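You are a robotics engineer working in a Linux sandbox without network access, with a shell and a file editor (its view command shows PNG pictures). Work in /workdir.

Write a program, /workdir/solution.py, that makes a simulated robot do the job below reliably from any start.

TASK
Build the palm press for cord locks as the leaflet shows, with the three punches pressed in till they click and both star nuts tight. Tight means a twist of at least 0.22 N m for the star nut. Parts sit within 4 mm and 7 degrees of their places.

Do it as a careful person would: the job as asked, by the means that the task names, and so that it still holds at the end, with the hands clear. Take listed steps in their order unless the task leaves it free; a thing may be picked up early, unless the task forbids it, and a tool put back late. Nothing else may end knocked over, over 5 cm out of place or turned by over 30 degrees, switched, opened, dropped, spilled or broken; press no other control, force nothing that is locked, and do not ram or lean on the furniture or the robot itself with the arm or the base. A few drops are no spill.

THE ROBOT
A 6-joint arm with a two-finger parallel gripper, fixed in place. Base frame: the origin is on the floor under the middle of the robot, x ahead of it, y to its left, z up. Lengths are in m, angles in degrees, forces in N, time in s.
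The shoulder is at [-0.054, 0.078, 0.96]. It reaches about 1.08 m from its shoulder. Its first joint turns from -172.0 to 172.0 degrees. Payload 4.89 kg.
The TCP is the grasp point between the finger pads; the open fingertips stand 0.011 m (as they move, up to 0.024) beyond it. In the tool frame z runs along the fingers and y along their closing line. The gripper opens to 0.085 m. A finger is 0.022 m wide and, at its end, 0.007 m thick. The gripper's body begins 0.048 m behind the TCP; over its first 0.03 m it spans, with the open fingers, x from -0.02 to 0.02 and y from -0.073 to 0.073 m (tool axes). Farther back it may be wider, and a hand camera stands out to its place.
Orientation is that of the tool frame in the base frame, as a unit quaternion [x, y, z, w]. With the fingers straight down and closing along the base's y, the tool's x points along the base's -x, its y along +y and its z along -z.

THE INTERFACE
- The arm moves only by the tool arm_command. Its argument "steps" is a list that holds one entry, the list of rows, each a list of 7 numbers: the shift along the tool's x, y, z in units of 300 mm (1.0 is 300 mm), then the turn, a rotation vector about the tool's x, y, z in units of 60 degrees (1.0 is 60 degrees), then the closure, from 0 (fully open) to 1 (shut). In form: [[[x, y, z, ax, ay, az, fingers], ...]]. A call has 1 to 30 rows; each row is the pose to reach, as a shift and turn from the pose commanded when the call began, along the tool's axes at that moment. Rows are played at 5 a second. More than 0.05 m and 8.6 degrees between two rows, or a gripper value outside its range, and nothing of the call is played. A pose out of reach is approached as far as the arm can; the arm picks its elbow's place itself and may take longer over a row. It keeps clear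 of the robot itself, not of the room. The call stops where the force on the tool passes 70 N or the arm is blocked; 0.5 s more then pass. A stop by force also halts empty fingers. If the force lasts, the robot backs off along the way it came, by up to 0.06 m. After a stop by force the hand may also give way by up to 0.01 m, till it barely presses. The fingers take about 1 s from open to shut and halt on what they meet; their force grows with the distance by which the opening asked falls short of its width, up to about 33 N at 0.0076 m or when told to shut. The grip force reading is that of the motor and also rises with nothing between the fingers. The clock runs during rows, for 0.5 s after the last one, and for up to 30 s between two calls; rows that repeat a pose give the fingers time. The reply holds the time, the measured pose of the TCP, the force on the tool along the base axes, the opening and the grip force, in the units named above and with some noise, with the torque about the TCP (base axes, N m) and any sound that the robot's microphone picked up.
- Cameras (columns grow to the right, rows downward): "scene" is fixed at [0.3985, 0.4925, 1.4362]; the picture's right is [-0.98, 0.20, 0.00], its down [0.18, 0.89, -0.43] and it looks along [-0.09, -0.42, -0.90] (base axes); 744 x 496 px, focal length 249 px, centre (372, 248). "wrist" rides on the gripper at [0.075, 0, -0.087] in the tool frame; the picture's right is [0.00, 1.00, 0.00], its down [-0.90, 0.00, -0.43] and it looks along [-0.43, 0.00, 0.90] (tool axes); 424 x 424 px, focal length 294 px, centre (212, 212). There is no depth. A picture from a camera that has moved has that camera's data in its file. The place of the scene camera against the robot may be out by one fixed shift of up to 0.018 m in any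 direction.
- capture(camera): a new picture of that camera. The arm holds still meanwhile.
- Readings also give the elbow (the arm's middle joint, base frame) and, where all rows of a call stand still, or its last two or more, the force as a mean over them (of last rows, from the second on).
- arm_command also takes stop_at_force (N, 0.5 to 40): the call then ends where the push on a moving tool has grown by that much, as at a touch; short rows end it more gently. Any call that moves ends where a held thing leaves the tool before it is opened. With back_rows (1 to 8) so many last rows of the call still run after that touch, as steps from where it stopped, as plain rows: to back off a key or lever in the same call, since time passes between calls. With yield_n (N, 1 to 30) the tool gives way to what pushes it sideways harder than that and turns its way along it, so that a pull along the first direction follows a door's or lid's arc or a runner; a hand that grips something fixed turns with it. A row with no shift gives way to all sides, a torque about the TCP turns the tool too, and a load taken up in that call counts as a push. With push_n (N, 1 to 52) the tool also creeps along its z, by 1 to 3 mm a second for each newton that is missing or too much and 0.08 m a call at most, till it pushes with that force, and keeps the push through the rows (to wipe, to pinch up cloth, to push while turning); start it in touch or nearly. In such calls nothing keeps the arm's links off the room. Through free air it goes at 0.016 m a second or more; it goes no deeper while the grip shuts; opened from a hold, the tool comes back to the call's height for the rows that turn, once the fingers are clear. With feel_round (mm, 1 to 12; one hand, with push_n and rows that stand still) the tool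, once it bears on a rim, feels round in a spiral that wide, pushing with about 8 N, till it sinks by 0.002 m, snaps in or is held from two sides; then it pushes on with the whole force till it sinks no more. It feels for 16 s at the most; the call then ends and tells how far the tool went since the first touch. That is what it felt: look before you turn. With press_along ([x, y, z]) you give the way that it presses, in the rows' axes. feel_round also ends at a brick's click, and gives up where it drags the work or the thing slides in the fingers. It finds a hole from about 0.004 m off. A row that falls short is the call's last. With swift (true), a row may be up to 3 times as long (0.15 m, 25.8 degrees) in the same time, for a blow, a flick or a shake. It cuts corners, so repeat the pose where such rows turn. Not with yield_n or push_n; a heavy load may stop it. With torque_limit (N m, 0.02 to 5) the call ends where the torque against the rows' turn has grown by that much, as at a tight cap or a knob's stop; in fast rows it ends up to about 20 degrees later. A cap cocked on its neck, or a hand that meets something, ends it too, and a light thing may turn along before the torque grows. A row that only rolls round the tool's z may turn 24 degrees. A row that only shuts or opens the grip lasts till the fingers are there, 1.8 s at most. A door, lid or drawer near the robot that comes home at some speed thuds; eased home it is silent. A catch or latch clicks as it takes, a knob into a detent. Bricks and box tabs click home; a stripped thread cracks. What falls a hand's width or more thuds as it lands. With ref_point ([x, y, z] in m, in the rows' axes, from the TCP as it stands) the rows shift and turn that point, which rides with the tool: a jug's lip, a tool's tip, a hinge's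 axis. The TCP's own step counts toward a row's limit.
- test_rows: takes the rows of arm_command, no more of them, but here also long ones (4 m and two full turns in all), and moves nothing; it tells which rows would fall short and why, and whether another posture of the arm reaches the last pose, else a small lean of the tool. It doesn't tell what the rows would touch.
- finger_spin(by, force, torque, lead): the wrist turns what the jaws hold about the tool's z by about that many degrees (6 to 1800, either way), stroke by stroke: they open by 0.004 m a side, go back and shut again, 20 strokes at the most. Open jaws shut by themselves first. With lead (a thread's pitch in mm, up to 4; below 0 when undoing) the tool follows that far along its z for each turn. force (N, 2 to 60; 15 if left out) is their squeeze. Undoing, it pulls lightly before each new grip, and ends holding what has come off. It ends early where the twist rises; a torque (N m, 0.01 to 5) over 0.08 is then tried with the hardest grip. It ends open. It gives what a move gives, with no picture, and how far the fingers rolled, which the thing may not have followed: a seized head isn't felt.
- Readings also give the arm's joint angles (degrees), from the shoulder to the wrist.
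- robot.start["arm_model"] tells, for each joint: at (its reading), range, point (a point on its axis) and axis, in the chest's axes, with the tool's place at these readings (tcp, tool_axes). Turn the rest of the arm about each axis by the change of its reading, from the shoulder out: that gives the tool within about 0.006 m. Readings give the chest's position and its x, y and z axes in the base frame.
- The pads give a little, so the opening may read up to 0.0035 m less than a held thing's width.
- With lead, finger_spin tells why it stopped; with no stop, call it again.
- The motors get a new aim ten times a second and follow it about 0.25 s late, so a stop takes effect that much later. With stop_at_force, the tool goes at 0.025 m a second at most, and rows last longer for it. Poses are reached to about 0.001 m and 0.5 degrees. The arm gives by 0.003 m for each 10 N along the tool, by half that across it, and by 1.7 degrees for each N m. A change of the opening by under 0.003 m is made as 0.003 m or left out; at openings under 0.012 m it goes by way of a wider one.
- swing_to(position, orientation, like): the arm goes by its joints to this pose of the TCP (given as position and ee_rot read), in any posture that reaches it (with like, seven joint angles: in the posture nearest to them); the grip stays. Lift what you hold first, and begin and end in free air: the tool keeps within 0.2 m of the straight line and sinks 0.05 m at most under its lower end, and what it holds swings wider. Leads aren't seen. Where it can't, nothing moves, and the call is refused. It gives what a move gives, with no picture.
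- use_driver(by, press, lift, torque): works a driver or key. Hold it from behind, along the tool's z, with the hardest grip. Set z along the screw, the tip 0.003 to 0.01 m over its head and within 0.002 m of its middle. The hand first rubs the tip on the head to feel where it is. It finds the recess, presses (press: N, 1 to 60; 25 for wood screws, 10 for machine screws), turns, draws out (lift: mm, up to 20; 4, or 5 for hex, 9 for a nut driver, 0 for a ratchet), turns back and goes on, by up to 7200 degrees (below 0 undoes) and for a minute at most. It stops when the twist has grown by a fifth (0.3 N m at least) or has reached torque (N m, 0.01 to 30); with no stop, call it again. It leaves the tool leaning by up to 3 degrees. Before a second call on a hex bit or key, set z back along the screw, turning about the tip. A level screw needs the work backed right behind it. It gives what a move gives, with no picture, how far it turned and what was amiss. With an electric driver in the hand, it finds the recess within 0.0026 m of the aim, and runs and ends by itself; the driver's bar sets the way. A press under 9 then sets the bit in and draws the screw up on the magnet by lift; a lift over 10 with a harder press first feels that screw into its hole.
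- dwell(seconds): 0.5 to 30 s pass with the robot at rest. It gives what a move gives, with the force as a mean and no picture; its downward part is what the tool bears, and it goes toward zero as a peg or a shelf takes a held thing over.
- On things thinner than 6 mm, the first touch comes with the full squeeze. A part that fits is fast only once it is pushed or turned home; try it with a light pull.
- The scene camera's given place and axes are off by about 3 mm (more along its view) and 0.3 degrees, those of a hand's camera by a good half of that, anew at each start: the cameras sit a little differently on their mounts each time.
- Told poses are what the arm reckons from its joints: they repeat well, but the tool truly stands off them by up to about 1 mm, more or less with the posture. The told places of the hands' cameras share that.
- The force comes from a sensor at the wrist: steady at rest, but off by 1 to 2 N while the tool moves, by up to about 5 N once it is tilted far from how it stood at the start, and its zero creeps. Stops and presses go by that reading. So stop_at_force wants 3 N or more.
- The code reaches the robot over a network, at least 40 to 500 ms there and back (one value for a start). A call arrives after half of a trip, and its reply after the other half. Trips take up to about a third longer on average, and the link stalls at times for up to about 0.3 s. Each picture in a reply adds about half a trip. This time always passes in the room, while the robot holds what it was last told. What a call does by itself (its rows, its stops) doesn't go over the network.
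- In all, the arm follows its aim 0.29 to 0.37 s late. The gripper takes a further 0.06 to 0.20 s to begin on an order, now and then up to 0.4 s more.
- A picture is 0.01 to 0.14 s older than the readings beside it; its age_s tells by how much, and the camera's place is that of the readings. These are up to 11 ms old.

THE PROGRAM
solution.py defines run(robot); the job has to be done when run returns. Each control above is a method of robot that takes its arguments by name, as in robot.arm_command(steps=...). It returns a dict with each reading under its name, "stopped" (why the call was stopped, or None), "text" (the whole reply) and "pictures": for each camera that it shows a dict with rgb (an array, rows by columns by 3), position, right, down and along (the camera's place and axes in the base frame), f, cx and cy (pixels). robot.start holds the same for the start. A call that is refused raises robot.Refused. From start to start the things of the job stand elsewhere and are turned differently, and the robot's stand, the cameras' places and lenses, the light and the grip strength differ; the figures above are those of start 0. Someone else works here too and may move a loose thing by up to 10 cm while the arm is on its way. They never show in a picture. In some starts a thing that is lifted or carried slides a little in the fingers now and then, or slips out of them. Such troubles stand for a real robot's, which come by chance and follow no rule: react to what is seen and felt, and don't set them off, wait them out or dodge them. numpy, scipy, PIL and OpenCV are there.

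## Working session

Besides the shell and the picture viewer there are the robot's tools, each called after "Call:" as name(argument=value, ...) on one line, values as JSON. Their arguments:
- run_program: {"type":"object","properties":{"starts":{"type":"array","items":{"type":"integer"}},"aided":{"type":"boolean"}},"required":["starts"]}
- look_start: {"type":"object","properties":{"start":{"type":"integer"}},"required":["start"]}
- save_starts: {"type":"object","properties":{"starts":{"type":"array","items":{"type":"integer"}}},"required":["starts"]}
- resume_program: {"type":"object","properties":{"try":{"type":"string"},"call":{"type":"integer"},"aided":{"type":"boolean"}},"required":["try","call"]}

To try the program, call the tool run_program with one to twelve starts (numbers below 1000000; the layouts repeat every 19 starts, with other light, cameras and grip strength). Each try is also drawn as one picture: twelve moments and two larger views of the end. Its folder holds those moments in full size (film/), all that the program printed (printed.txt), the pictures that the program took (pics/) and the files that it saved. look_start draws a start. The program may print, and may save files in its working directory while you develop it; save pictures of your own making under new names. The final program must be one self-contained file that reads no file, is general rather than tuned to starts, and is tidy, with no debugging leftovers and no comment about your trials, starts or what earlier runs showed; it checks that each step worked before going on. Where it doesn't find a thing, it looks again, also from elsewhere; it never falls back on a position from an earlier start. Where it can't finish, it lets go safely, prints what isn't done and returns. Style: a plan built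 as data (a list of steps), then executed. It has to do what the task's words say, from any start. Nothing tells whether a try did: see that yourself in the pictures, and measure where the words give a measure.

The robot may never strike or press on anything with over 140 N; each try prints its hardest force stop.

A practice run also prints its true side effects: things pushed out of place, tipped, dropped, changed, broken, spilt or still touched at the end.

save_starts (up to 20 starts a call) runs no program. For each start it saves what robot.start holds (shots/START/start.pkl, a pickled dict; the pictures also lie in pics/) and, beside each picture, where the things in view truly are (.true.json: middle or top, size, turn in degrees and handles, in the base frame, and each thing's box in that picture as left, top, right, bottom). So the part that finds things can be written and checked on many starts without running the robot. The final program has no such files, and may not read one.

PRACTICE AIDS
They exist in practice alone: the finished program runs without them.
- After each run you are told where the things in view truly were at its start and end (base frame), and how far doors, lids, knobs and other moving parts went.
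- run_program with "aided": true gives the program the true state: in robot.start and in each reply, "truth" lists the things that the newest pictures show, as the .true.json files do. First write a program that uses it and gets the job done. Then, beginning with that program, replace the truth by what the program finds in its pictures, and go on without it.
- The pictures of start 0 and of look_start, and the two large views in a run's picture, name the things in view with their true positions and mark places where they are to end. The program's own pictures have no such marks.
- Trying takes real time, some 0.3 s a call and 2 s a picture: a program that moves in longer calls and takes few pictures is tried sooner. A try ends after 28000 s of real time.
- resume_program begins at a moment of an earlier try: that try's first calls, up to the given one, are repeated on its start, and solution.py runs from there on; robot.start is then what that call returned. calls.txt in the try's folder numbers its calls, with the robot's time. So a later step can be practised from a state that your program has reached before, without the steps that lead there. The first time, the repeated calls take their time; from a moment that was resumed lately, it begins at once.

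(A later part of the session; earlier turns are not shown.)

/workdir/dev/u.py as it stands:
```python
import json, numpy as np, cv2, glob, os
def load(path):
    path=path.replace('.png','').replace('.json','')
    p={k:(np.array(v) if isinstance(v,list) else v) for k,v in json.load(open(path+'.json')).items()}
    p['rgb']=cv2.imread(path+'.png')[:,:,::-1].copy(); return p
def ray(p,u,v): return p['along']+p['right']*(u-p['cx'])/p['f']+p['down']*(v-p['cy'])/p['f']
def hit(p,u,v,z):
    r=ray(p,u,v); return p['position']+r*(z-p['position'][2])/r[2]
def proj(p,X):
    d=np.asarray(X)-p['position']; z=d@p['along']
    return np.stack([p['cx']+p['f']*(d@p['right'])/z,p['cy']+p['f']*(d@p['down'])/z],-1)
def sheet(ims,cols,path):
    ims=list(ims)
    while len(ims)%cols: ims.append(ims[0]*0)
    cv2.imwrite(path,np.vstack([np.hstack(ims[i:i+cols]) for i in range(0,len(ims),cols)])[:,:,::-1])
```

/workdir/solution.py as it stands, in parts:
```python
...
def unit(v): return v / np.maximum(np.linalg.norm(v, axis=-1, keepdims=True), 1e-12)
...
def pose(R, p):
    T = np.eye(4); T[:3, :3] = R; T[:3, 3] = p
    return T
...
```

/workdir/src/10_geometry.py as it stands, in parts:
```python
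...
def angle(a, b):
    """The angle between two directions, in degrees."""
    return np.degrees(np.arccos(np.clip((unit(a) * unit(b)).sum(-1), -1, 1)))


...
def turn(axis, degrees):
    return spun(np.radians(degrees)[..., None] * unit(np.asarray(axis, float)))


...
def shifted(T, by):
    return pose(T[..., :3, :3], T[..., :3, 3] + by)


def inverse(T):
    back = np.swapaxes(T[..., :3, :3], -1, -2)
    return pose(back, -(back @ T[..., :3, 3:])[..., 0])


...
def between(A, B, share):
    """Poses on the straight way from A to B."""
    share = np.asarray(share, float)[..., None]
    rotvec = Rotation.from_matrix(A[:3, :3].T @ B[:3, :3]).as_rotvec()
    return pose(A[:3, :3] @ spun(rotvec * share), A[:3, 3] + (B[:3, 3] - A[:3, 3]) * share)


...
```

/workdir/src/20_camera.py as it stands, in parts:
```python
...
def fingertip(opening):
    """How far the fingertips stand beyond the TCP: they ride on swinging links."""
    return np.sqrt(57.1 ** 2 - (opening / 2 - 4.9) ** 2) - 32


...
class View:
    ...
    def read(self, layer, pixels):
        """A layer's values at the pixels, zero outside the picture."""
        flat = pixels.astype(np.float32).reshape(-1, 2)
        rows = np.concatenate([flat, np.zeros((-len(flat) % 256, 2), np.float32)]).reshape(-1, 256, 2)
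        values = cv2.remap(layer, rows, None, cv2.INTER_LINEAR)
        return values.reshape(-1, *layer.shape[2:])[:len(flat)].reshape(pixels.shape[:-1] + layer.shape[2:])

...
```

```bash
cd /workdir && ls runs/008_start22 runs/008_start22/pics | head -60; python3 -c "
import sys; sys.path.insert(0,'dev')
from u import *
import glob
f=[x for x in sorted(glob.glob('runs/008_start22/pics/*wrist.png')) if '/000_' not in x]
ims=[load(x)['rgb'] for x in f[:12]]
sheet(ims,4,'view/a.png')
"; cat dev/collect1.py | sed -n 75,140p
```

```text
runs/008_start22:
calls.txt
film
film.png
log.pkl
pics
printed.txt
solution.py

runs/008_start22/pics:
000_scene.json
000_scene.png
000_wrist.json
000_wrist.png
002_wrist.json
002_wrist.png
005_wrist.json
005_wrist.png
007_wrist.json
007_wrist.png
010_wrist.json
010_wrist.png
012_wrist.json
012_wrist.png
015_wrist.json
015_wrist.png
017_wrist.json
017_wrist.png
020_wrist.json
020_wrist.png
022_wrist.json
022_wrist.png
025_wrist.json
025_wrist.png
027_wrist.json
027_wrist.png
030_wrist.json
030_wrist.png
032_wrist.json
032_wrist.png
035_wrist.json
035_wrist.png
037_wrist.json
037_wrist.png
040_wrist.json
040_wrist.png
042_wrist.json
042_wrist.png
            if np.linalg.norm(D[:, :3, 3], axis=1).max() < .046 and Rotation.from_matrix(D[:, :3, :3]).magnitude().max() < np.radians(8): break
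        return s.play(list(Ts[1:]) + [T] * hold)
def view(target, dist, roll, tilt, lean=0., aim=8.):
    """tool pose: camera looks at target; roll about vertical; tool pitched by tilt about its y, leaning outward by lean"""
    target = np.array(target, float); out = unit(target * [1, 1, 0])
    R = turn(np.cross(out, Z_), lean) @ turn(Z_, roll) @ turn(-Y_, tilt) @ DOWN
    a = np.radians(25.4 - aim)
    return pose(R, target - dist * R @ np.array([-np.sin(a), 0, np.cos(a)]) - R @ CAM)
def pick_view(a,target,dist,roll,tilt,aim=8.):
    for lean in (0,8,16,24,32):
        T=view(target,dist,roll,tilt,lean,aim)
        if a.kin.solve(T)[1] and T[2,3]>0.935: return T
def run(robot):
    a=Arm(robot); log=[]; rng=np.random.default_rng(int(abs(robot.start['position'][0])*1e4))
    def shot():
        r=robot.capture(camera='wrist'); log.append(dict(reading={k:v for k,v in a.last.items() if k not in('pictures','truth')},pic={k:v for k,v in r['pictures']['wrist'].items() if k!='rgb'},truth=r['truth'])); return r
    a.joint(view([0.68,0.25,0.74],0.62,0,4)); r=shot()
    if not np.allclose(a.T[:3,3],view([0.68,0.25,0.74],0.62,0,4)[:3,3],atol=.01): print('short')
    p=r['pictures']['wrist']; im=p['rgb'].astype(float)+1
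    m=((im[...,0]/im[...,2]>1.15)&(im[...,0]>im[...,1])&(im[...,0]/im[...,1]<1.5)&(im[...,0]/im[...,2]<2.4)).astype(np.uint8)
    m=cv2.morphologyEx(m,cv2.MORPH_OPEN,np.ones((5,5))); n,lab,st,_=cv2.connectedComponentsWithStats(m); k=1+st[1:,4].argmax()
    v,u=np.nonzero(lab==k); d=p['along']+np.outer((u-212)/p['f'],p['right'])+np.outer((v-212)/p['f'],p['down']); P=p['position']+d*((.749-p['position'][2])/d[:,2:])
    b=(np.percentile(P,1,axis=0)+np.percentile(P,99,axis=0))/2; print('board',b,np.ptp(P,axis=0))
    b=np.array([np.clip(b[0],.55,.8),np.clip(b[1],.18,.32),.745])
    for dx,dy,roll,tilt in ((-.06,-.33,0,-15),(-.06,-.11,-80,-8),(-.06,.11,80,-8),(-.06,.33,0,-15),(.14,.33,30,-5),(.14,.11,-30,-5),(.14,-.11,30,-5),(.14,-.33,-30,-5)):
        T=pick_view(a,b+[dx,dy,0],.36,roll,tilt)
        if T is None: print('no view',dx,dy); continue
        a.joint(T); shot()
    seen={(t['name'],tuple(t['centre'])):t for l in log for t in l['truth'] if isinstance(t,dict)} if isinstance(log[0]['truth'],list) else {}
    L=sorted(seen.values(),key=lambda t:-(abs(t['tilt'])>5)-rng.random()*1.3)
    L=[t for t in L if t['name'] in('nest cup','stop collar','die spring','guide bush','punch','star nut','push rod','blue bridge','red ram bar')][:7]
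    for t in sorted(L,key=lambda t:t['centre'][1]):
        for k in range(30):
            T=pick_view(a,t['centre'],.27+.003*k,rng.uniform(-100,100),rng.uniform(-25,5),aim=rng.uniform(-4,8))
            if T is not None and T[2,3]<1.02 and T[0,3]<b[0]+.25: a.joint(T); shot(); break
    a.joint(view(b+[0,0,.03],.33,0,5)); shot()
    pickle.dump(log,open('log.pkl','wb')); print(len(log),len(seen),sorted({k[0] for k in seen}))
```

View /workdir/view/a.png

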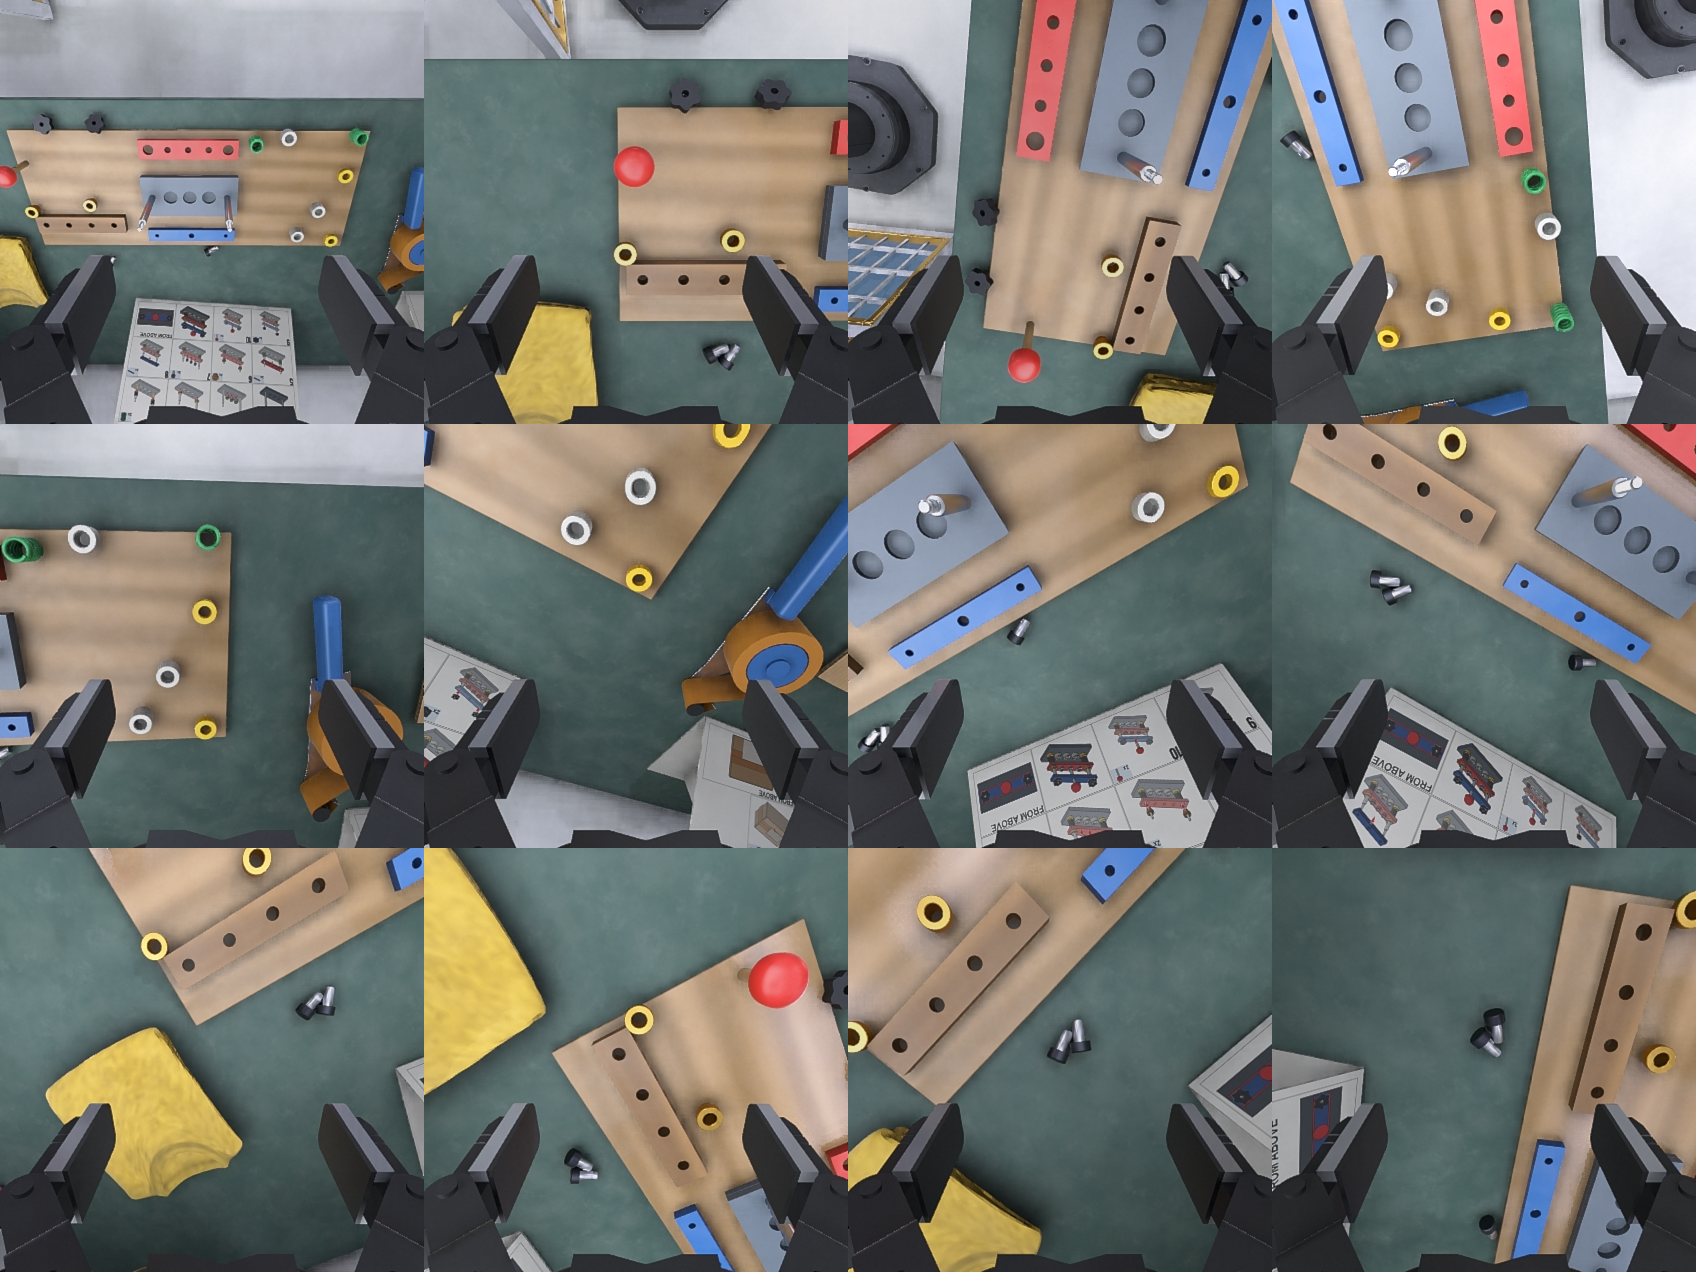

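```bash
cd /workdir && cat dev/label.py dev/labmask.py; python3 -c "
import pickle
log=pickle.load(open('runs/008_start22/log.pkl','rb'))
print(log[0]['truth'][:3]); print(log[0]['reading'])
s=pickle.load(open('shots/3/start.pkl','rb')); print(s.keys()); print(s['arm_model'])
"
```

```text
from lib import *
for s in map(int,sys.argv[1:]):
    t0=time.time(); views,truth,mount=dataset(s)
    B=pose(turn(Z,90),[*BASE[s%19],749]); things=[('base',B),('rack',shifted(B,[70,-245,0]))]
    calibrate([(SHAPES[k],T) for k,T in things],views[1:],mount,(4,3,2,1.5,1))
    out=[]
    for t in truth:
        k=NAME[t['name']]; c=np.array(t['centre'])*1000
        if k=='base': continue
        vs=[v for v in views[1:] if v.shows(c)]; vs.sort(key=lambda v:np.linalg.norm(v.eye-c)); vs=vs[:5]
        if k in('ram','bridge'): H=np.array([turn(Z,t['yaw'])@turn(a,t['tilt']) for a in (X,-X,Y,-Y,X+Y,X-Y,Y-X,-X-Y,X+Y/3,X-Y/3,Y/3-X,-X-Y/3)])
        elif t['tilt'] in(0,180): H=np.array([turn(X,t['tilt'])@turn(Z,a) for a in ((0,15,30,45) if k=='nut' else (0,))])
        else: H=np.array([turn(Z,az)@turn(Y,t['tilt'])@turn(Z,a) for az in range(0,360,20) for a in ((0,20,40) if k=='nut' else (0,))])
        P=refine(SHAPES[k],pose(H,c+Z*.5),vs,(3,2.5,2,1.5,1,1),np.diag([3,3,3,50,50,50])); e,_=judge(SHAPES[k],P,vs); T=P[e.argmax()]
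        things.append((k,T)); d=T[:3,3]-c; dt=angle(T[:3,2],Z)-t['tilt']
        if np.linalg.norm(d)>2.3 or abs(dt)>4 or e.max()<.5: out.append(f"{k} t{t['tilt']} d{d.round(1)} dt{dt:.0f} e{e.max():.2f} n{len(vs)}")
    calibrate([(SHAPES[k],T) for k,T in things if k not in('spring','punch','rod')],views[1:],mount,(1.5,1,1))
    print(s,f'{time.time()-t0:.0f}s',mount[:3,3],B[:3,3]-[*BASE[s%19],749],'; '.join(out),flush=True)
    pickle.dump((things,mount),open(f'/workdir/dev/lab{s}.pkl','wb'))
from lib import *
def render(v,things,B):
    """label image by sphere tracing; -1 unknown"""
    h,w=v.rgb.shape[:2]; vv,uu=np.mgrid[:h,:w]; F=v.frame
    D=unit(np.stack([(uu-v.centre[0])/v.f,(vv-v.centre[1])/v.f,np.ones((h,w))],-1)@F[:3,:3].T)
    depth=(740-v.eye[2])/np.minimum(D[...,2],-1e-3); P=carry(inverse(B),v.eye+D*depth[...,None])
    lab=np.where((abs(P[...,0])<385)&(P[...,1]<175)&(P[...,1]>-215),1,-1); obj=np.full((h,w),-1)
    for n,(k,T) in enumerate([('board',pose(turn(Z,90),[*B[:2,3],748.8]))]+list(things)):
        sh=SHAPES[k]; Q=carry(T,sh.skin)
        if ((Q-v.eye)@F[:3,2]).min()<10 and k!='board': continue
        uv=v.project(Q); lo=np.clip(uv.min(0)-8,0,424).astype(int); hi=np.clip(uv.max(0)+8,0,424).astype(int)
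        if k=='board': lo,hi=(0,0),(424,424)
        if hi[0]<=lo[0] or hi[1]<=lo[1]: continue
        sl=np.s_[lo[1]:hi[1],lo[0]:hi[0]]; d=(D[sl].reshape(-1,3)@T[:3,:3]).astype(np.float32); e=carry(inverse(T),v.eye[None])[0].astype(np.float32)
        t=np.zeros(len(d),np.float32); act=np.arange(len(d)); hit=np.zeros(len(d),bool); far=depth[sl].ravel()
        for i in range(70):
            g=sh.distance(e+d[act]*t[act,None]); hit[act[g<.12]]=True; t[act]+=g*.95; act=act[(g>=.12)&(t[act]<far[act])]
            if not len(act): break
        p=e+d*t[:,None]; paint=np.full(len(d),np.bincount(sh.paints).argmax())
        if k=='punch': paint=np.where(p[:,2]>5.8,7,8)
        if k=='rod': paint=np.where(p[:,2]>22.3,9,8)
        if k=='base': paint=np.where(p[:,2]>19,8,2)
        bore=sh.distance(p,True)<-.4
        paint=np.where(bore,-2,paint)
        hit=hit.reshape(lab[sl].shape); lab[sl][hit]=paint.reshape(hit.shape)[hit]; depth[sl][hit]=t.reshape(hit.shape)[hit]; obj[sl][hit]=n
    return lab,obj
if __name__=='__main__':
  for s in map(int,sys.argv[1:]):
    things,mount=pickle.load(open(f'lab{s}.pkl','rb')); views,_,_=dataset(s,mount)
    out=[]
    for v in views:
        lab,obj=render(v,things,things[0][1]); lab[v.past_hand<.5]=-1; out.append((v.rgb.round().astype(np.uint8),lab.astype(np.int8),obj.astype(np.int8),v.past_hand.astype(np.uint8)))
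    pickle.dump(out,open(f'mask{s}.pkl','wb'))
[{'name': 'red ram bar', 'centre': [0.63, 0.2, 0.755], 'size': [0.196, 0.038, 0.012], 'yaw': -90.0, 'tilt': 0, 'foot_top_z': [0.749, 0.761]}, {'name': 'blue bridge', 'centre': [0.83, 0.2, 0.755], 'size': [0.196, 0.03, 0.012], 'yaw': -90.0, 'tilt': 0, 'foot_top_z': [0.749, 0.761]}, {'name': 'nest cup', 'centre': [0.605, 0.391, 0.76], 'size': [0.028, 0.028, 0.022], 'yaw': -157.0, 'tilt': 0, 'foot_top_z': [0.749, 0.771]}]
{'stopped': None, 'text': "time: 3.3\nposition: [0.5349, 0.2502, 1.2353]\nee_rot: [0.0, 0.999, -0.002, 0.035]\ncontact_force: [0.4, -0.1, 0.2]\nwrist_torque: [0.02, 0.05, 0.01]\nopening: 0.0851\ngripper_force: 0.1\njoint angles: [13.8, 3.0, 0.0, 74.4, 81.3, 91.1, 13.8]\nelbow: [0.0801, 0.012, 1.384]\njoints allow a turn about the tool's z of: [160.0, -180.0]\nchest position: [-0.0001, 0.0, 0.9597]\nchest axes: [[1.0, 0.0001, 0.0], [-0.0001, 1.0, 0.0], [0.0, 0.0, 1.0]]", 'time': 3.3, 'position': [0.5349, 0.2502, 1.2353], 'ee_rot': [0.0, 0.999, -0.002, 0.035], 'contact_force': [0.4, -0.1, 0.2], 'wrist_torque': [0.02, 0.05, 0.01], 'opening': 0.0851, 'gripper_force': 0.1, 'joint angles': [13.8, 3.0, 0.0, 74.4, 81.3, 91.1, 13.8], 'elbow': [0.0801, 0.012, 1.384], "joints allow a turn about the tool's z of": [160.0, -180.0], 'chest position': [-0.0001, 0.0, 0.9597], 'chest axes': [[1.0, 0.0001, 0.0], [-0.0001, 1.0, 0.0], [0.0, 0.0, 1.0]]}
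dict_keys(['stopped', 'text', 'time', 'position', 'ee_rot', 'contact_force', 'wrist_torque', 'opening', 'gripper_force', 'joint angles', 'elbow', 'chest position', 'chest axes', 'pictures', 'arm_model'])
{'at': [1.98, 0.83, 0.0, 104.29, 105.13, 89.84, 1.97], 'range': [[-170.0, 170.0], [-95.0, 112.0], [0.0, 0.0], [2.0, 164.0], [-66.0, 273.0], [-170.0, 170.0], [-175.0, 175.0]], 'point': [[0.06, 0.0, 0.0], [0.0552, 0.1379, 0.0], [0.0552, 0.1379, 0.0], [0.0659, 0.0072, 0.425], [0.4441, 0.0203, 0.3227], [0.4397, 0.1472, 0.3227], [0.5397, 0.1509, 0.2228]], 'axis': [[0.0, 0.0, 1.0], [-0.0345, 0.9994, 0.0], [0.0, 0.0, 0.0], [-0.0345, 0.9994, 0.0], [0.0345, -0.9994, 0.0], [-0.9994, -0.0345, -0.0003], [0.0002, 0.0029, -1.0]], 'slides': [False, False, False, False, False, False, False], 'tcp': [0.5397, 0.1513, 0.0807], 'tool_axes': [[-1.0, -0.0001, -0.0002], [-0.0001, 1.0, 0.0029], [0.0002, 0.0029, -1.0]]}
```

```bash
cd /workdir/dev && cat > lay.py <<'E'
from lib import *
for s in range(19,38):
    th,m=pickle.load(open(f'lab{s}.pkl','rb')); B=th[0][1]
    print(s%19,B[:2,3].round(),' '.join(f"{k[:3]}{angle(T[:3,2],Z):.0f}" for k,T in th[2:] if angle(T[:3,2],Z)>4 or k=='rod'), len(th)-2, 'far',max(np.hypot(T[0,3]-60,T[1,3]) for k,T in th).round())
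E
python3 lay.py
```

```text
0 [680. 300.] bri10 bus178 rod1 pun79 pun79 pun80 16 far 979.0
1 [780. 299.] bri5 cup26 rod1 pun79 pun76 16 far 1027.0
2 [631. 301.] bri9 bus4 bus174 rod1 pun76 pun79 pun79 17 far 945.0
3 [730. 200.] rod1 pun79 pun79 pun79 nut31 16 far 942.0
4 [630. 250.] bri22 cup24 col30 spr87 rod0 pun79 pun79 pun78 17 far 869.0
5 [679. 250.] bri4 cup24 rod1 pun81 pun79 pun79 nut32 16 far 918.0
6 [679. 300.] ram10 rod0 pun79 pun76 pun76 17 far 928.0
7 [730. 201.] bus179 rod1 pun79 pun78 pun77 nut32 17 far 891.0
8 [679. 300.] col31 rod1 pun81 pun80 pun79 16 far 984.0
9 [630. 251.] ram16 cup90 col35 bus91 rod1 pun51 pun79 pun76 16 far 860.0
10 [630. 250.] cup89 bus69 rod1 pun77 pun79 pun77 16 far 937.0
11 [580. 300.] ram9 rod77 pun79 pun78 pun79 16 far 853.0
12 [679. 250.] col8 bus179 rod82 pun77 pun54 pun76 16 far 899.0
13 [730. 300.] cup26 spr88 col39 rod0 pun79 pun79 pun78 16 far 946.0
14 [731. 301.] cup23 spr89 bus88 rod0 pun80 pun79 pun79 16 far 939.0
15 [580. 250.] bus89 rod0 pun78 pun78 pun78 16 far 780.0
16 [729. 200.] cup88 spr88 rod1 pun79 pun79 pun79 16 far 925.0
17 [631. 299.] bri4 col22 bus179 rod0 pun104 pun80 pun78 16 far 930.0
18 [730. 250.] bri15 rod1 pun81 pun76 pun80 16 far 983.0
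```

```bash
cd /workdir && cat > src/40_arm.py <<'E'


# ---------------------------------------------------------------- the arm

DOWN = np.diag([-1., 1, -1])
ROWS_PER_CALL = 30


class Kinematics:
    """Closed-form kinematics of the six joints, with the elbow up and the wrist outward."""

    def __init__(self, start):
        model = start['arm_model']
        point, axis = 1000 * np.array(model['point']), np.array(model['axis'])
        self.origin = 1000 * np.array(start['chest position']) + point[0]
        self.upper, self.fore = (np.linalg.norm(np.cross(point[b] - point[a], axis[1])) for a, b in ((1, 3), (3, 4)))
        self.side = (point[5] - point[0]) @ axis[1]
        self.link = (point[5] - point[6]) @ axis[5]
        self.hand = (1000 * np.array(model['tcp']) - point[5]) @ axis[6]
        self.limits = np.radians(np.array(model['range'])[[0, 1, 3, 4, 5, 6]])

    def solve(self, T):
        """The joint angles for tool poses, and how many degrees they have to spare."""
        x, z = T[..., :3, 0], T[..., :3, 2]
        wrist = T[..., :3, 3] - self.hand * z - self.origin
        q1 = np.arctan2(wrist[..., 1], wrist[..., 0]) - np.arcsin(
            np.clip(self.side / np.hypot(wrist[..., 0], wrist[..., 1]), -1, 1))
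        out = np.stack([np.cos(q1), np.sin(q1), 0 * q1], -1)
        across = np.cross(Z, out)
        back = unit(np.cross(across, z))
        end = wrist + self.link * back
        r, h = (end * out).sum(-1), end[..., 2]
        q3 = np.arccos(np.clip((r * r + h * h - self.upper ** 2 - self.fore ** 2) / (2 * self.upper * self.fore), -1, 1))
        q2 = np.arctan2(r, h) - np.arctan2(self.fore * np.sin(q3), self.upper + self.fore * np.cos(q3))
        q4 = q2 + q3 + np.arctan2(-back[..., 2], -(back * out).sum(-1))
        q5 = np.arccos(np.clip((z * across).sum(-1), -1, 1))
        q6 = np.arctan2((np.cross(back, x) * z).sum(-1), (back * x).sum(-1))
        q = np.stack([q1, q2, q3, q4, q5, q6], -1)
        spare = np.degrees(np.minimum(q - self.limits[:, 0], self.limits[:, 1] - q)) - [2, 2, 10, 4, 20, 4]
        return q, spare.min(-1)

    def chain(self, q):
        """The tool's poses at joint angles, and balls (centres, radii) that cover the forearm and the wrist."""
        q1, q2, q3, q4, q5, q6 = (q[..., k, None] for k in range(6))
        out = np.cos(q1) * X + np.sin(q1) * Y
        across = np.cross(Z, out)
        upper, fore, back = (np.sin(a) * out + np.cos(a) * Z for a in (q2, q2 + q3, q2 + q3 - q4 - np.pi / 2))
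        z = np.cos(q5) * across + np.sin(q5) * np.cross(back, across)
        x = np.cos(q6) * back + np.sin(q6) * np.cross(z, back)
        end = self.origin + self.upper * upper + self.fore * fore
        wrist = end + self.side * across - self.link * back
        centres = ([end - d * fore + 7 * across for d in (50, 100, 150, 200)]
                   + [end + d * across for d in (-20, 30, 80, self.side)]
                   + [wrist + d * back for d in (50, self.link + 35)] + [wrist + d * z for d in (-30, 15, 60, 95)])
        return pose(np.stack([x, np.cross(z, x), z], -1), wrist + self.hand * z), np.stack(centres, -2), 48


class Arm:
    """Moves the tool and keeps its latest readings."""

    def __init__(self, robot):
        self.robot, self.kinematics = robot, Kinematics(robot.start)
        self.closure = 0.
        self.note(robot.start)

    def note(self, reading):
        self.reading = reading
        self.tool = pose(Rotation.from_quat(reading['ee_rot']).as_matrix(), 1000 * np.array(reading['position']))
        self.opening = 1000 * reading['opening']
        self.force = np.array(reading.get('mean force') or reading['contact_force'])
        return reading

    def play(self, poses, **options):
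        """Runs through the poses, one a row. Tells why it was stopped, if it was."""
        poses = np.array(poses)
        while len(poses):
            rows = inverse(self.tool) @ poses[:ROWS_PER_CALL]
            turns = np.degrees(Rotation.from_matrix(rows[:, :3, :3]).as_rotvec())
            count = int(np.cumprod(np.linalg.norm(turns, axis=1) < 165).sum())
            rows = np.c_[rows[:, :3, 3] / 300, turns / 60, np.full(len(rows), self.closure)][:count]
            if self.note(self.robot.arm_command(steps=[rows.tolist()], **options))['stopped']:
                return self.reading['stopped']
            poses = poses[count:]

    def line(self, goal, stride=40, rest=0, **options):
        """Goes straight to a pose and stays there for some rows."""
        return self.play([*straight(self.tool, goal, stride), *[goal] * rest], **options)

    def open_to(self, opening, rows=3):
        self.closure = float(np.clip(1 - opening / FULL_OPENING, 0, 1))
        self.play([self.tool] * rows)


def gaps(A, B):
    """The distance and the angle between poses."""
    trace = (A[..., :3, :3] * B[..., :3, :3]).sum((-1, -2))
    return np.linalg.norm(A[..., :3, 3] - B[..., :3, 3], axis=-1), np.degrees(np.arccos(np.clip(trace / 2 - .5, -1, 1)))


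def straight(A, B, stride=40):
    distance, degrees = gaps(A, B)
    count = max(1, int(np.ceil(max(distance / stride, degrees / 7.5))))
    return between(A, B, np.arange(1, count + 1) / count)
E
cat > build.sh <<'E'
#!/bin/bash
# usage: build.sh [extra dev files...]  -> solution.py
cd /workdir; cat src/*.py "$@" > solution.py; python3 -m py_compile solution.py && wc -l solution.py
E
chmod +x build.sh
cat > dev/t1.py <<'E'

def run(robot):
    np.set_printoptions(suppress=True,precision=2,linewidth=170)
    a=Arm(robot); T0=pose(DOWN,[600,300,1000]); a.line(T0,rest=2)
    def show(tag):
        print(tag,(a.tool[:3,3]-T0[:3,3]),np.degrees(Rotation.from_matrix(a.tool[:3,:3]@T0[:3,:3].T).as_rotvec()),a.force,round(a.opening,1),a.reading['time'])
    def raw(d,n=1,**k):
        a.note(robot.arm_command(steps=[[[d[0]/300,d[1]/300,d[2]/300,0,0,0,0]]*n],**k))
    show('arrive')
    for i in range(3): raw([0,0,0]); show('null')
    for i in range(3):
        raw([0,10,0],2); show('+10'); raw([0,-10,0],2); show('-10')
    for i in range(3):
        raw([0,.3,0],2); show('+.3')
    for i in range(3):
        raw([0,1,0],2); show('+1')
    for i in range(3):
        raw([0,0,10],2,stop_at_force=4); show('down10'); raw([0,0,-10],2); show('up10')
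    for i in range(3):
        a.line(T0,rest=1); show('home')
    raw([0,0,5],3,push_n=3); show('push'); print(a.reading['text'])
E
./build.sh dev/t1.py
```

```text
577 solution.py
```

Call:
run_program(starts=[15])

```text
start 15: the program ran to its end; ended at 39 s after 26 calls; force stops 0; side effects: none; picture: runs/010_start15/film.png
truly, at the start (base frame, m): red ram bar middle [0.448, 0.329, 0.755], turned 91.0 degrees; blue bridge middle [0.756, 0.146, 0.752], turned -14.0 degrees; nest cup middle [0.548, 0.532, 0.76], turned 145.0 degrees; nest cup middle [0.46, 0.462, 0.76], turned 51.0 degrees; nest cup middle [0.7, 0.447, 0.76], turned 65.0 degrees; stop collar middle [0.48, 0.522, 0.754], turned 154.0 degrees; die spring middle [0.6, 0.431, 0.767], turned -120.0 degrees; guide bush middle [0.42, 0.083, 0.753], turned -90.0 degrees; stop collar middle [0.544, 0.475, 0.754], turned -72.0 degrees; die spring middle [0.521, 0.583, 0.767], turned 141.0 degrees; guide bush middle [0.531, 0.014, 0.759], turned -102.0 degrees; push rod middle [0.604, -0.053, 0.792], turned 93.0 degrees; punch middle [0.685, 0.055, 0.758], turned -38.0 degrees; punch middle [0.755, -0.03, 0.749], turned 110.0 degrees; punch middle [0.694, -0.009, 0.758], turned 139.0 degrees; star nut middle [0.503, 0.395, 0.757], turned 160.0 degrees
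truly, at the end (base frame, m): red ram bar middle [0.448, 0.329, 0.755], turned 91.0 degrees; blue bridge middle [0.756, 0.146, 0.752], turned -14.0 degrees; nest cup middle [0.548, 0.532, 0.76], turned 145.0 degrees; nest cup middle [0.46, 0.462, 0.76], turned 51.0 degrees; nest cup middle [0.7, 0.447, 0.76], turned 65.0 degrees; stop collar middle [0.48, 0.522, 0.754], turned 154.0 degrees; die spring middle [0.6, 0.431, 0.767], turned -120.0 degrees; guide bush middle [0.42, 0.083, 0.753], turned -90.0 degrees; stop collar middle [0.544, 0.475, 0.754], turned -72.0 degrees; die spring middle [0.521, 0.583, 0.767], turned 141.0 degrees; guide bush middle [0.531, 0.014, 0.759], turned -102.0 degrees; push rod middle [0.604, -0.053, 0.792], turned 93.0 degrees; punch middle [0.685, 0.055, 0.758], turned -38.0 degrees; punch middle [0.755, -0.03, 0.749], turned 110.0 degrees; punch middle [0.694, -0.009, 0.758], turned 139.0 degrees; star nut middle [0.503, 0.395, 0.757], turned 160.0 degrees
arrive [-0.4  0.2 -0.2] [-0.11  0.11 -0.11] [ 0.23 -0.09  0.11] 85.3 2.6
null [-0.4  0.1 -0.2] [-0.11  0.11 -0.11] [-0.28  0.1  -0.01] 85.3 3.8
null [-0.4  0.2 -0.2] [-0.11  0.11 -0.11] [-0.34  0.07 -0.04] 85.3 5.2
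null [-0.4  0.2 -0.2] [-0.11  0.11 -0.11] [-0.34  0.08 -0.01] 85.3 6.4
+10 [ 0.3 10.  -0.1] [-0.11  0.11 -0.11] [ 0.1 -0.1 -0.1] 85.3 7.9
-10 [-0.4  0.3 -0.1] [ 0.    0.11 -0.11] [-0.2  0.1 -0.4] 85.3 9.3
+10 [ 0.  10.2 -0.2] [-0.11  0.11 -0.11] [-0.1 -0.7  0. ] 85.3 10.8
-10 [-0.7  0.1  0.6] [ 0.    0.11 -0.11] [-0.4 -0.2 -0.6] 85.3 12.2
+10 [ 0.  10.  -0.3] [-0.11  0.11 -0.11] [-0.5 -0.4  0.1] 85.3 13.7
-10 [-0.4  0.1  0.5] [ 0.    0.11 -0.11] [-0.3  0.   0.3] 85.3 15.1
+.3 [-0.4  0.2  0.4] [-0.11  0.11 -0.11] [-0.2  0.1  0. ] 85.3 16.5
+.3 [0.  1.3 0.4] [-0.11  0.11 -0.11] [ 0.2  0.1 -0.2] 85.3 18.0
+.3 [0.  1.3 0.4] [-0.11  0.11 -0.11] [0.1 0.  0.3] 85.3 19.4
+1 [0.1 2.2 0.6] [-0.11  0.11 -0.11] [-0.2 -0.3 -0.1] 85.3 20.9
+1 [0.4 3.1 0.5] [-0.11  0.11 -0.11] [-0.1 -0.2  0. ] 85.3 22.3
+1 [0.  4.4 0.6] [-0.11  0.11 -0.11] [-0.1 -0.2 -0.2] 85.3 23.7
down10 [ 0.1  4.4 -9.4] [-0.11  0.11 -0.11] [ 0.  -0.1  0.2] 85.3 25.4
up10 [-0.2  4.6  0.2] [-0.11  0.11 -0.11] [ 0.1  0.  -0.8] 85.3 26.9
down10 [ 0.2  4.4 -9.7] [-0.11  0.11 -0.11] [-0.1  0.   0.1] 85.3 28.6
up10 [0.  4.4 0. ] [-0.11  0.11 -0.11] [ 0.1  0.  -0.7] 85.3 30.0
down10 [ -0.2   3.4 -10. ] [-0.11  0.11 -0.11] [-0.1 -0.3 -0.1] 85.3 31.6
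up10 [-0.4  3.7  0.4] [-0.11  0.11 -0.11] [ 0.2  0.3 -0.4] 85.3 33.1
home [ 0.4  0.3 -0.3] [ 0.    0.11 -0.11] [-0.2  0.3  0. ] 85.3 34.6
home [ 0.4  0.2 -0.2] [ 0.46 -0.11  0.34] [-0.1  0.1  0.2] 85.3 36.0
home [-1.  -0.1  0.5] [-0.34 -0.34 -0.11] [-0.1 -0.3 -0.5] 85.3 37.5
push [-0.2 -0.2 -8.8] [-0.34 -0.34 -0.11] [ 0.07  0.03 -0.2 ] 85.3 39.0
time: 39.0
position: [0.5998, 0.2998, 0.9912]
ee_rot: [0.001, 1.0, -0.003, 0.003]
contact_force: [-0.1, -0.1, 0.0]
mean force: [0.07, 0.03, -0.2]
wrist_torque: [0.0, -0.02, 0.04]
opening: 0.0853
gripper_force: 0.1
joint angles: [16.6, 18.1, 0.0, 91.4, 109.8, 90.4, 16.7]
elbow: [0.1848, 0.0449, 1.3639]
joints allow a turn about the tool's z of: [150.0, -190.0]
chest position: [0.0, 0.0, 0.96]
chest axes: [[1.0, 0.0, 0.0], [0.0, 1.0, 0.0], [0.0, 0.0, 1.0]]
```

```bash
cd /workdir && python3 - <<'E'
import re
s=open('src/40_arm.py').read()
s=s.replace('''        self.closure = 0.
        self.note(robot.start)

    def note(self, reading):
        self.reading = reading
        self.tool = pose(Rotation.from_quat(reading['ee_rot']).as_matrix(), 1000 * np.array(reading['position']))
        self.opening = 1000 * reading['opening']
        self.force = np.array(reading.get('mean force') or reading['contact_force'])
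        return reading
''','''        self.closure = 0.
        self.note(robot.start)

    def note(self, reading, aim=None):
        """Takes in a reading. Rows count from the commanded pose, which is the last aim unless the call ended early."""
        self.reading = reading
        self.tool = pose(Rotation.from_quat(reading['ee_rot']).as_matrix(), 1000 * np.array(reading['position']))
        self.opening = 1000 * reading['opening']
        self.force = np.array(reading.get('mean force') or reading['contact_force'])
        self.aim = self.tool if aim is None or reading['stopped'] else aim
        return reading['stopped']
''')
s=s.replace('''            rows = inverse(self.tool) @ poses[:ROWS_PER_CALL]''','''            rows = inverse(self.aim) @ poses[:ROWS_PER_CALL]''')
s=s.replace('''            if self.note(self.robot.arm_command(steps=[rows.tolist()], **options))['stopped']:
''','''            aim = None if 'push_n' in options else poses[count - 1]
            if self.note(self.robot.arm_command(steps=[rows.tolist()], **options), aim):
''')
s=s.replace("straight(self.tool, goal, stride)","straight(self.aim, goal, stride)").replace("self.play([self.tool] * rows)","self.play([self.aim] * rows)")
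open('src/40_arm.py','w').write(s)
E
cd dev && python3 -c "
from lib import *
th,m=pickle.load(open('lab34.pkl','rb'))
for k,T in th: print(k,T[:3,3].round(1),T[:3,2].round(2),np.degrees(np.arctan2(T[1,0],T[0,0])).round(1))
"; cd ..; python3 -c "
import sys; sys.path.insert(0,'dev')
from u import *
import glob
f=[x for x in sorted(glob.glob('runs/009_start34/pics/*wrist.png')) if '/000_' not in x]
cv2.imwrite('view/a.png',cv2.resize(load(f[0])['rgb'][:,:,::-1],None,fx=2,fy=2))
"
```

```text
base [579.8 249.8 749.2] [0. 0. 1.] 90.0
rack [650.2   4.9 749.7] [-0.02 -0.    1.  ] 90.0
ram [447.7 328.8 756.2] [0.03 0.   1.  ] 90.7
bridge [756.2 146.3 753.1] [0.07 0.   1.  ] -13.6
cup [547.7 531.8 760.5] [ 0.01 -0.02  1.  ] -0.0
cup [459.7 461.7 760.6] [ 0.02 -0.01  1.  ] 0.0
cup [700.  446.7 760.2] [-0.01 -0.01  1.  ] 0.0
collar [479.9 522.  754.9] [-0.02 -0.03  1.  ] -0.1
spring [599.9 430.6 767.3] [ 0. -0.  1.] 0.0
bush [420.   82.4 753.8] [-1.    0.02  0.02] 179.5
collar [543.8 474.7 755.2] [ 0.01 -0.01  1.  ] -0.0
spring [521.  582.8 767.7] [-0.   -0.03  1.  ] -0.0
bush [530.5  13.7 759.4] [0.02 0.01 1.  ] 0.0
rod [603.9 -53.2 793. ] [ 0.   -0.01  1.  ] 0.7
punch [685.4  54.6 758.6] [-0.17  0.97  0.2 ] 100.0
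punch [755.1 -29.6 749.8] [-0.53 -0.82  0.2 ] -119.9
punch [693.8  -8.9 758.8] [-0.27 -0.94  0.21] -100.1
nut [502.9 394.7 757.9] [-0.  0.  1.] 40.0
```

View /workdir/view/a.png

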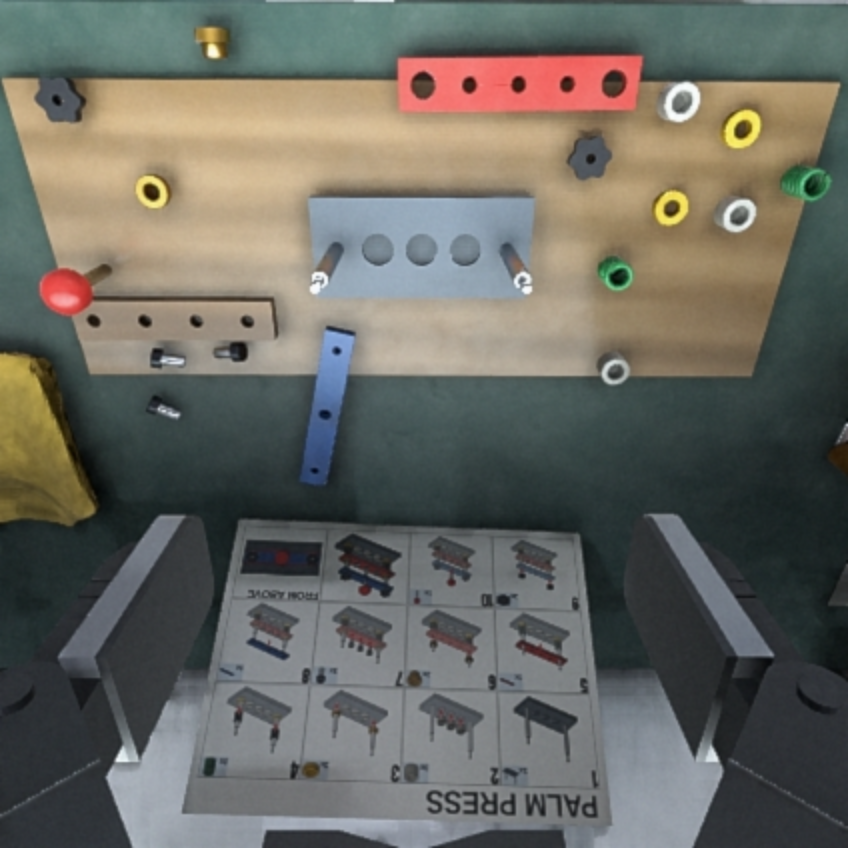

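```bash
cd /workdir && cat > dev/t2.py <<'E'

np.set_printoptions(suppress=True,precision=1,linewidth=170)
B=np.array([580,250,748.8])
class Rig:
    def __init__(s,robot): s.r=robot; s.a=Arm(robot)
    def show(s,tag,text=False):
        a=s.a; r=a.reading; print(tag,a.tool[:3,3],'F',a.force,'T',r['wrist_torque'],'w',round(a.opening,1),r['gripper_force'],r['stopped'],[l for l in r['text'].split('\n') if not l.startswith(('time','position','ee_rot','contact_f','mean f','wrist_t','opening','gripper_f','joint','elbow','chest','stopped'))])
    def go(s,T,h=1000):
        a=s.a; k=a.kinematics; up=a.aim.copy(); up[2,3]=max(h,up[2,3]); a.line(up); over=T.copy(); over[2,3]=max(h,T[2,3])
        q0,q1=k.solve(up)[0],k.solve(over)[0]; assert k.solve(over)[1]>0 and k.solve(T)[1]>0
        for n in range(1,99):
            P=k.chain(q0+(q1-q0)*np.linspace(0,1,n+1)[:,None])[0]; P[:,2,3]=np.linspace(up[2,3],over[2,3],n+1); d,g=gaps(P[1:],P[:-1])
            if d.max()<45 and g.max()<8: break
        a.play([*P[1:-1],over,*straight(over,T),T])
    def pick(s,T,w):
        a=s.a; a.closure=1-(w+12)/85; s.go(shifted(T,Z*30)); a.line(T,stop_at_force=6); s.show(' down'); a.open_to(0,5); s.show(' grip'); a.line(shifted(T,Z*20),rest=2); s.show(' lift')
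    def lower(s,T,tag):
        s.a.line(T,stride=4,stop_at_force=4); s.show(' '+tag); return s.a.reading['stopped']
    def feel(s,n=10,r=3):
        s.a.play([s.a.aim]*3,push_n=n,feel_round=r,press_along=list(-s.a.aim[2,:3])); s.show(' feel')
    def drop(s,w):
        s.a.open_to(w+8,4); s.show(' open'); s.a.line(shifted(s.a.aim,Z*30))
def tool(p,yaw=0,tilt=0,depth=0,w=30):
    R=turn(Z,yaw)@turn(Y,tilt)@DOWN; return pose(R,np.array(p,float)-R[:,2]*(fingertip(w)-depth))
def run(robot):
    g=Rig(robot); a=g.a
    for p,dy,off in (([548,532],40,0),([460,462],-40,1.2),([700,447],0,2.5)):
        print('cup',off); g.pick(tool([*p,762],90),28)
        T=tool(B+[off,dy,POCKET_FLOOR+13.2],90); g.go(shifted(T,Z*14))
        if g.lower(shifted(T,-Z*3),'lower') and a.tool[2,3]>T[2,3]+3: g.feel()
        print(' goal',T[:3,3]); g.drop(28)
    for p,dy,off in (([480,522],78,0),([544,475],-78,1.5)):
        print('collar',off); g.pick(tool([*p,751.5],90),29)
        T=tool(B+[off,dy,80],0); g.go(shifted(T,Z*70))
        if g.lower(T,'lower'): g.feel(); g.lower(pose(T[:3,:3],[*a.aim[:2,3],T[2,3]]),'on')
        g.drop(29)
    robot.capture(camera='wrist')
    for p,dy,off in (([600,431],78,0),([521,583],-78,1.)):
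        print('spring',off); g.pick(tool([*p,772],0),24)
        T=tool(B+[off,dy,80],0); g.go(shifted(T,Z*95))
        if g.lower(T,'lower'): g.feel()
        g.drop(24)
    print('ram'); g.pick(tool([448,329,751.5],91),38)
    T=tool(B+[0,0,66],90,w=38); g.go(shifted(T,Z*90)); g.lower(T,'lower'); g.drop(38)
    print('bush'); g.pick(tool([531,14,760],0),27)
    T=tool(B+[0,-78,77],0); g.go(shifted(T,Z*85))
    if g.lower(T,'lower') and a.tool[2,3]>T[2,3]+20: g.feel(); g.lower(pose(T[:3,:3],[*a.aim[:2,3],T[2,3]]),'on')
    g.drop(27); g.go(tool(B+[0,0,170],0,-10)); robot.capture(camera='wrist')
E
./build.sh dev/t2.py
```

```text
607 solution.py
```

Call:
run_program(starts=[15], aided=true)

```text
start 15: the program ran to its end; ended at 279 s after 98 calls; force stops 0; side effects: none; picture: runs/011_start15/film.png
truly, at the start (base frame, m): red ram bar middle [0.448, 0.329, 0.755], turned 91.0 degrees; blue bridge middle [0.756, 0.146, 0.752], turned -14.0 degrees; nest cup middle [0.548, 0.532, 0.76], turned 145.0 degrees; nest cup middle [0.46, 0.462, 0.76], turned 51.0 degrees; nest cup middle [0.7, 0.447, 0.76], turned 65.0 degrees; stop collar middle [0.48, 0.522, 0.754], turned 154.0 degrees; die spring middle [0.6, 0.431, 0.767], turned -120.0 degrees; guide bush middle [0.42, 0.083, 0.753], turned -90.0 degrees; stop collar middle [0.544, 0.475, 0.754], turned -72.0 degrees; die spring middle [0.521, 0.583, 0.767], turned 141.0 degrees; guide bush middle [0.531, 0.014, 0.759], turned -102.0 degrees; push rod middle [0.604, -0.053, 0.792], turned 93.0 degrees; punch middle [0.685, 0.055, 0.758], turned -38.0 degrees; punch middle [0.755, -0.03, 0.749], turned 110.0 degrees; punch middle [0.694, -0.009, 0.758], turned 139.0 degrees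; star nut middle [0.503, 0.395, 0.757], turned 160.0 degrees
truly, at the end (base frame, m): red ram bar middle [0.581, 0.251, 0.82], turned 90.0 degrees; blue bridge middle [0.757, 0.146, 0.752], turned -14.0 degrees; nest cup middle [0.58, 0.292, 0.774], turned 134.0 degrees; nest cup middle [0.58, 0.211, 0.77], turned 54.0 degrees; nest cup middle [0.581, 0.251, 0.77], turned 72.0 degrees; stop collar middle [0.58, 0.327, 0.772], turned 67.0 degrees; die spring middle [0.58, 0.328, 0.796], turned -112.0 degrees; guide bush middle [0.42, 0.083, 0.753], turned -90.0 degrees; stop collar middle [0.58, 0.171, 0.772], turned -174.0 degrees; die spring middle [0.581, 0.171, 0.796], turned 140.0 degrees; guide bush middle [0.58, 0.172, 0.825], turned -102.0 degrees; punch middle [0.685, 0.055, 0.758], turned -38.0 degrees; punch middle [0.755, -0.03, 0.749], turned 110.0 degrees; star nut middle [0.503, 0.395, 0.757], turned 160.0 degrees; star nut middle [0.461, -0.049, 0.757], turned 29.0 degrees; press base middle [0.58, 0.25, 0.82], turned -90.0 degrees
 w 28.4 38.5 stopped in row 10: the force on the tool changed by as much as was asked; the commanded pose now lies on the row's line, as far along as the tool got []
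 feel [580.8 171.6 842.6] F [-2.8 -0.3  3.2] T [0.03, -0.01, 0.04] w 28.1 39.3 stopped in row 3: it sank and bears again, or is held from two sides; the commanded pose is now the measured one ['the tool went since the first touch: [-0.0001, -0.0005, 0.0]']
 on [580.7 171.7 852.9] F [ 0.1  0.3 -1.1] T [-0.03, -0.03, 0.02] w 28.1 38.3 None []
 open [580.7 171.6 852.9] F [-0.  -0.  -0.9] T [0.0, -0.02, 0.01] w 37.1 0.0 None []
spring 0
 down [599.9 431.1 796. ] F [ 0.   0.2 -0.5] T [-0.04, 0.01, 0.05] w 37.1 0.1 None []
 grip [599.9 431.1 796.2] F [-0.1 -0.1 -0.2] T [0.02, -0.02, 0.04] w 25.2 38.5 None []
 lift [599.6 431.1 815.6] F [-0.2  0.2 -1.2] T [-0.03, 0.0, 0.0] w 25.2 38.8 None []
 lower [579.9 327.9 852.6] F [ 0.3  0.5 -0.8] T [-0.09, 0.01, 0.04] w 25.2 39.1 None []
 open [579.8 327.9 852.7] F [ 0.1  0.3 -0.4] T [-0.08, 0.02, 0.04] w 32.4 0.0 None []
spring 1.0
 down [520.1 582.4 795.9] F [ 0.1  0.4 -0.3] T [-0.06, 0.03, 0.03] w 36.4 0.0 None []
 grip [520.1 582.4 796.2] F [ 0.2  0.4 -0.1] T [-0.08, 0.06, 0.02] w 24.5 38.6 None []
 lift [520.4 582.6 815.5] F [-0.   0.  -0.9] T [-0.06, 0.02, 0.05] w 24.5 38.4 None []
 lower [581.3 171.8 852.9] F [ 0.2  0.6 -0.7] T [-0.11, 0.01, 0.03] w 24.5 39.4 None []
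 open [581.4 171.8 853.1] F [ 0.1  0.5 -0.4] T [-0.07, 0.02, 0.03] w 32.4 0.0 None []
ram
 down [448.1 328.3 775.9] F [0.2 0.2 0. ] T [-0.04, 0.03, 0.03] w 50.4 0.0 None []
 grip [448.  328.3 776.1] F [0.4 0.3 0.1] T [-0.07, 0.04, 0.04] w 38.2 38.7 None []
 lift [447.7 329.2 795.4] F [-0.4  0.3 -2.6] T [-0.11, -0.02, 0.02] w 38.2 38.8 None []
 lower [580.7 250.1 841.1] F [-0.2 -0.1 -2.3] T [0.01, -0.01, 0.04] w 38.2 39.1 stopped in row 23: the force on the tool changed by as much as was asked; the commanded pose now lies on the row's line, as far along as the tool got []
 open [580.3 249.1 841.3] F [-0.3  0.  -0.2] T [0.02, -0.01, 0.05] w 45.7 0.0 None []
bush
 down [530.2  13.9 783.6] F [-0.2 -0.2 -0.2] T [-0.02, -0.04, 0.05] w 38.9 0.1 None []
 grip [530.2  13.9 783.8] F [-0.3 -0.  -0.1] T [-0.04, -0.08, 0.05] w 26.6 38.9 None []
 lift [529.8  14.3 804.1] F [-1.   0.1 -0.5] T [-0.03, -0.13, 0.04] w 26.6 39.1 None []
 lower [579.4 172.  850. ] F [-0.5 -0.1  0.2] T [-0.02, -0.05, 0.02] w 26.6 38.6 None []
 open [579.3 172.  850. ] F [-0.7  0.   0.3] T [0.0, -0.09, 0.02] w 34.9 0.1 None []
```

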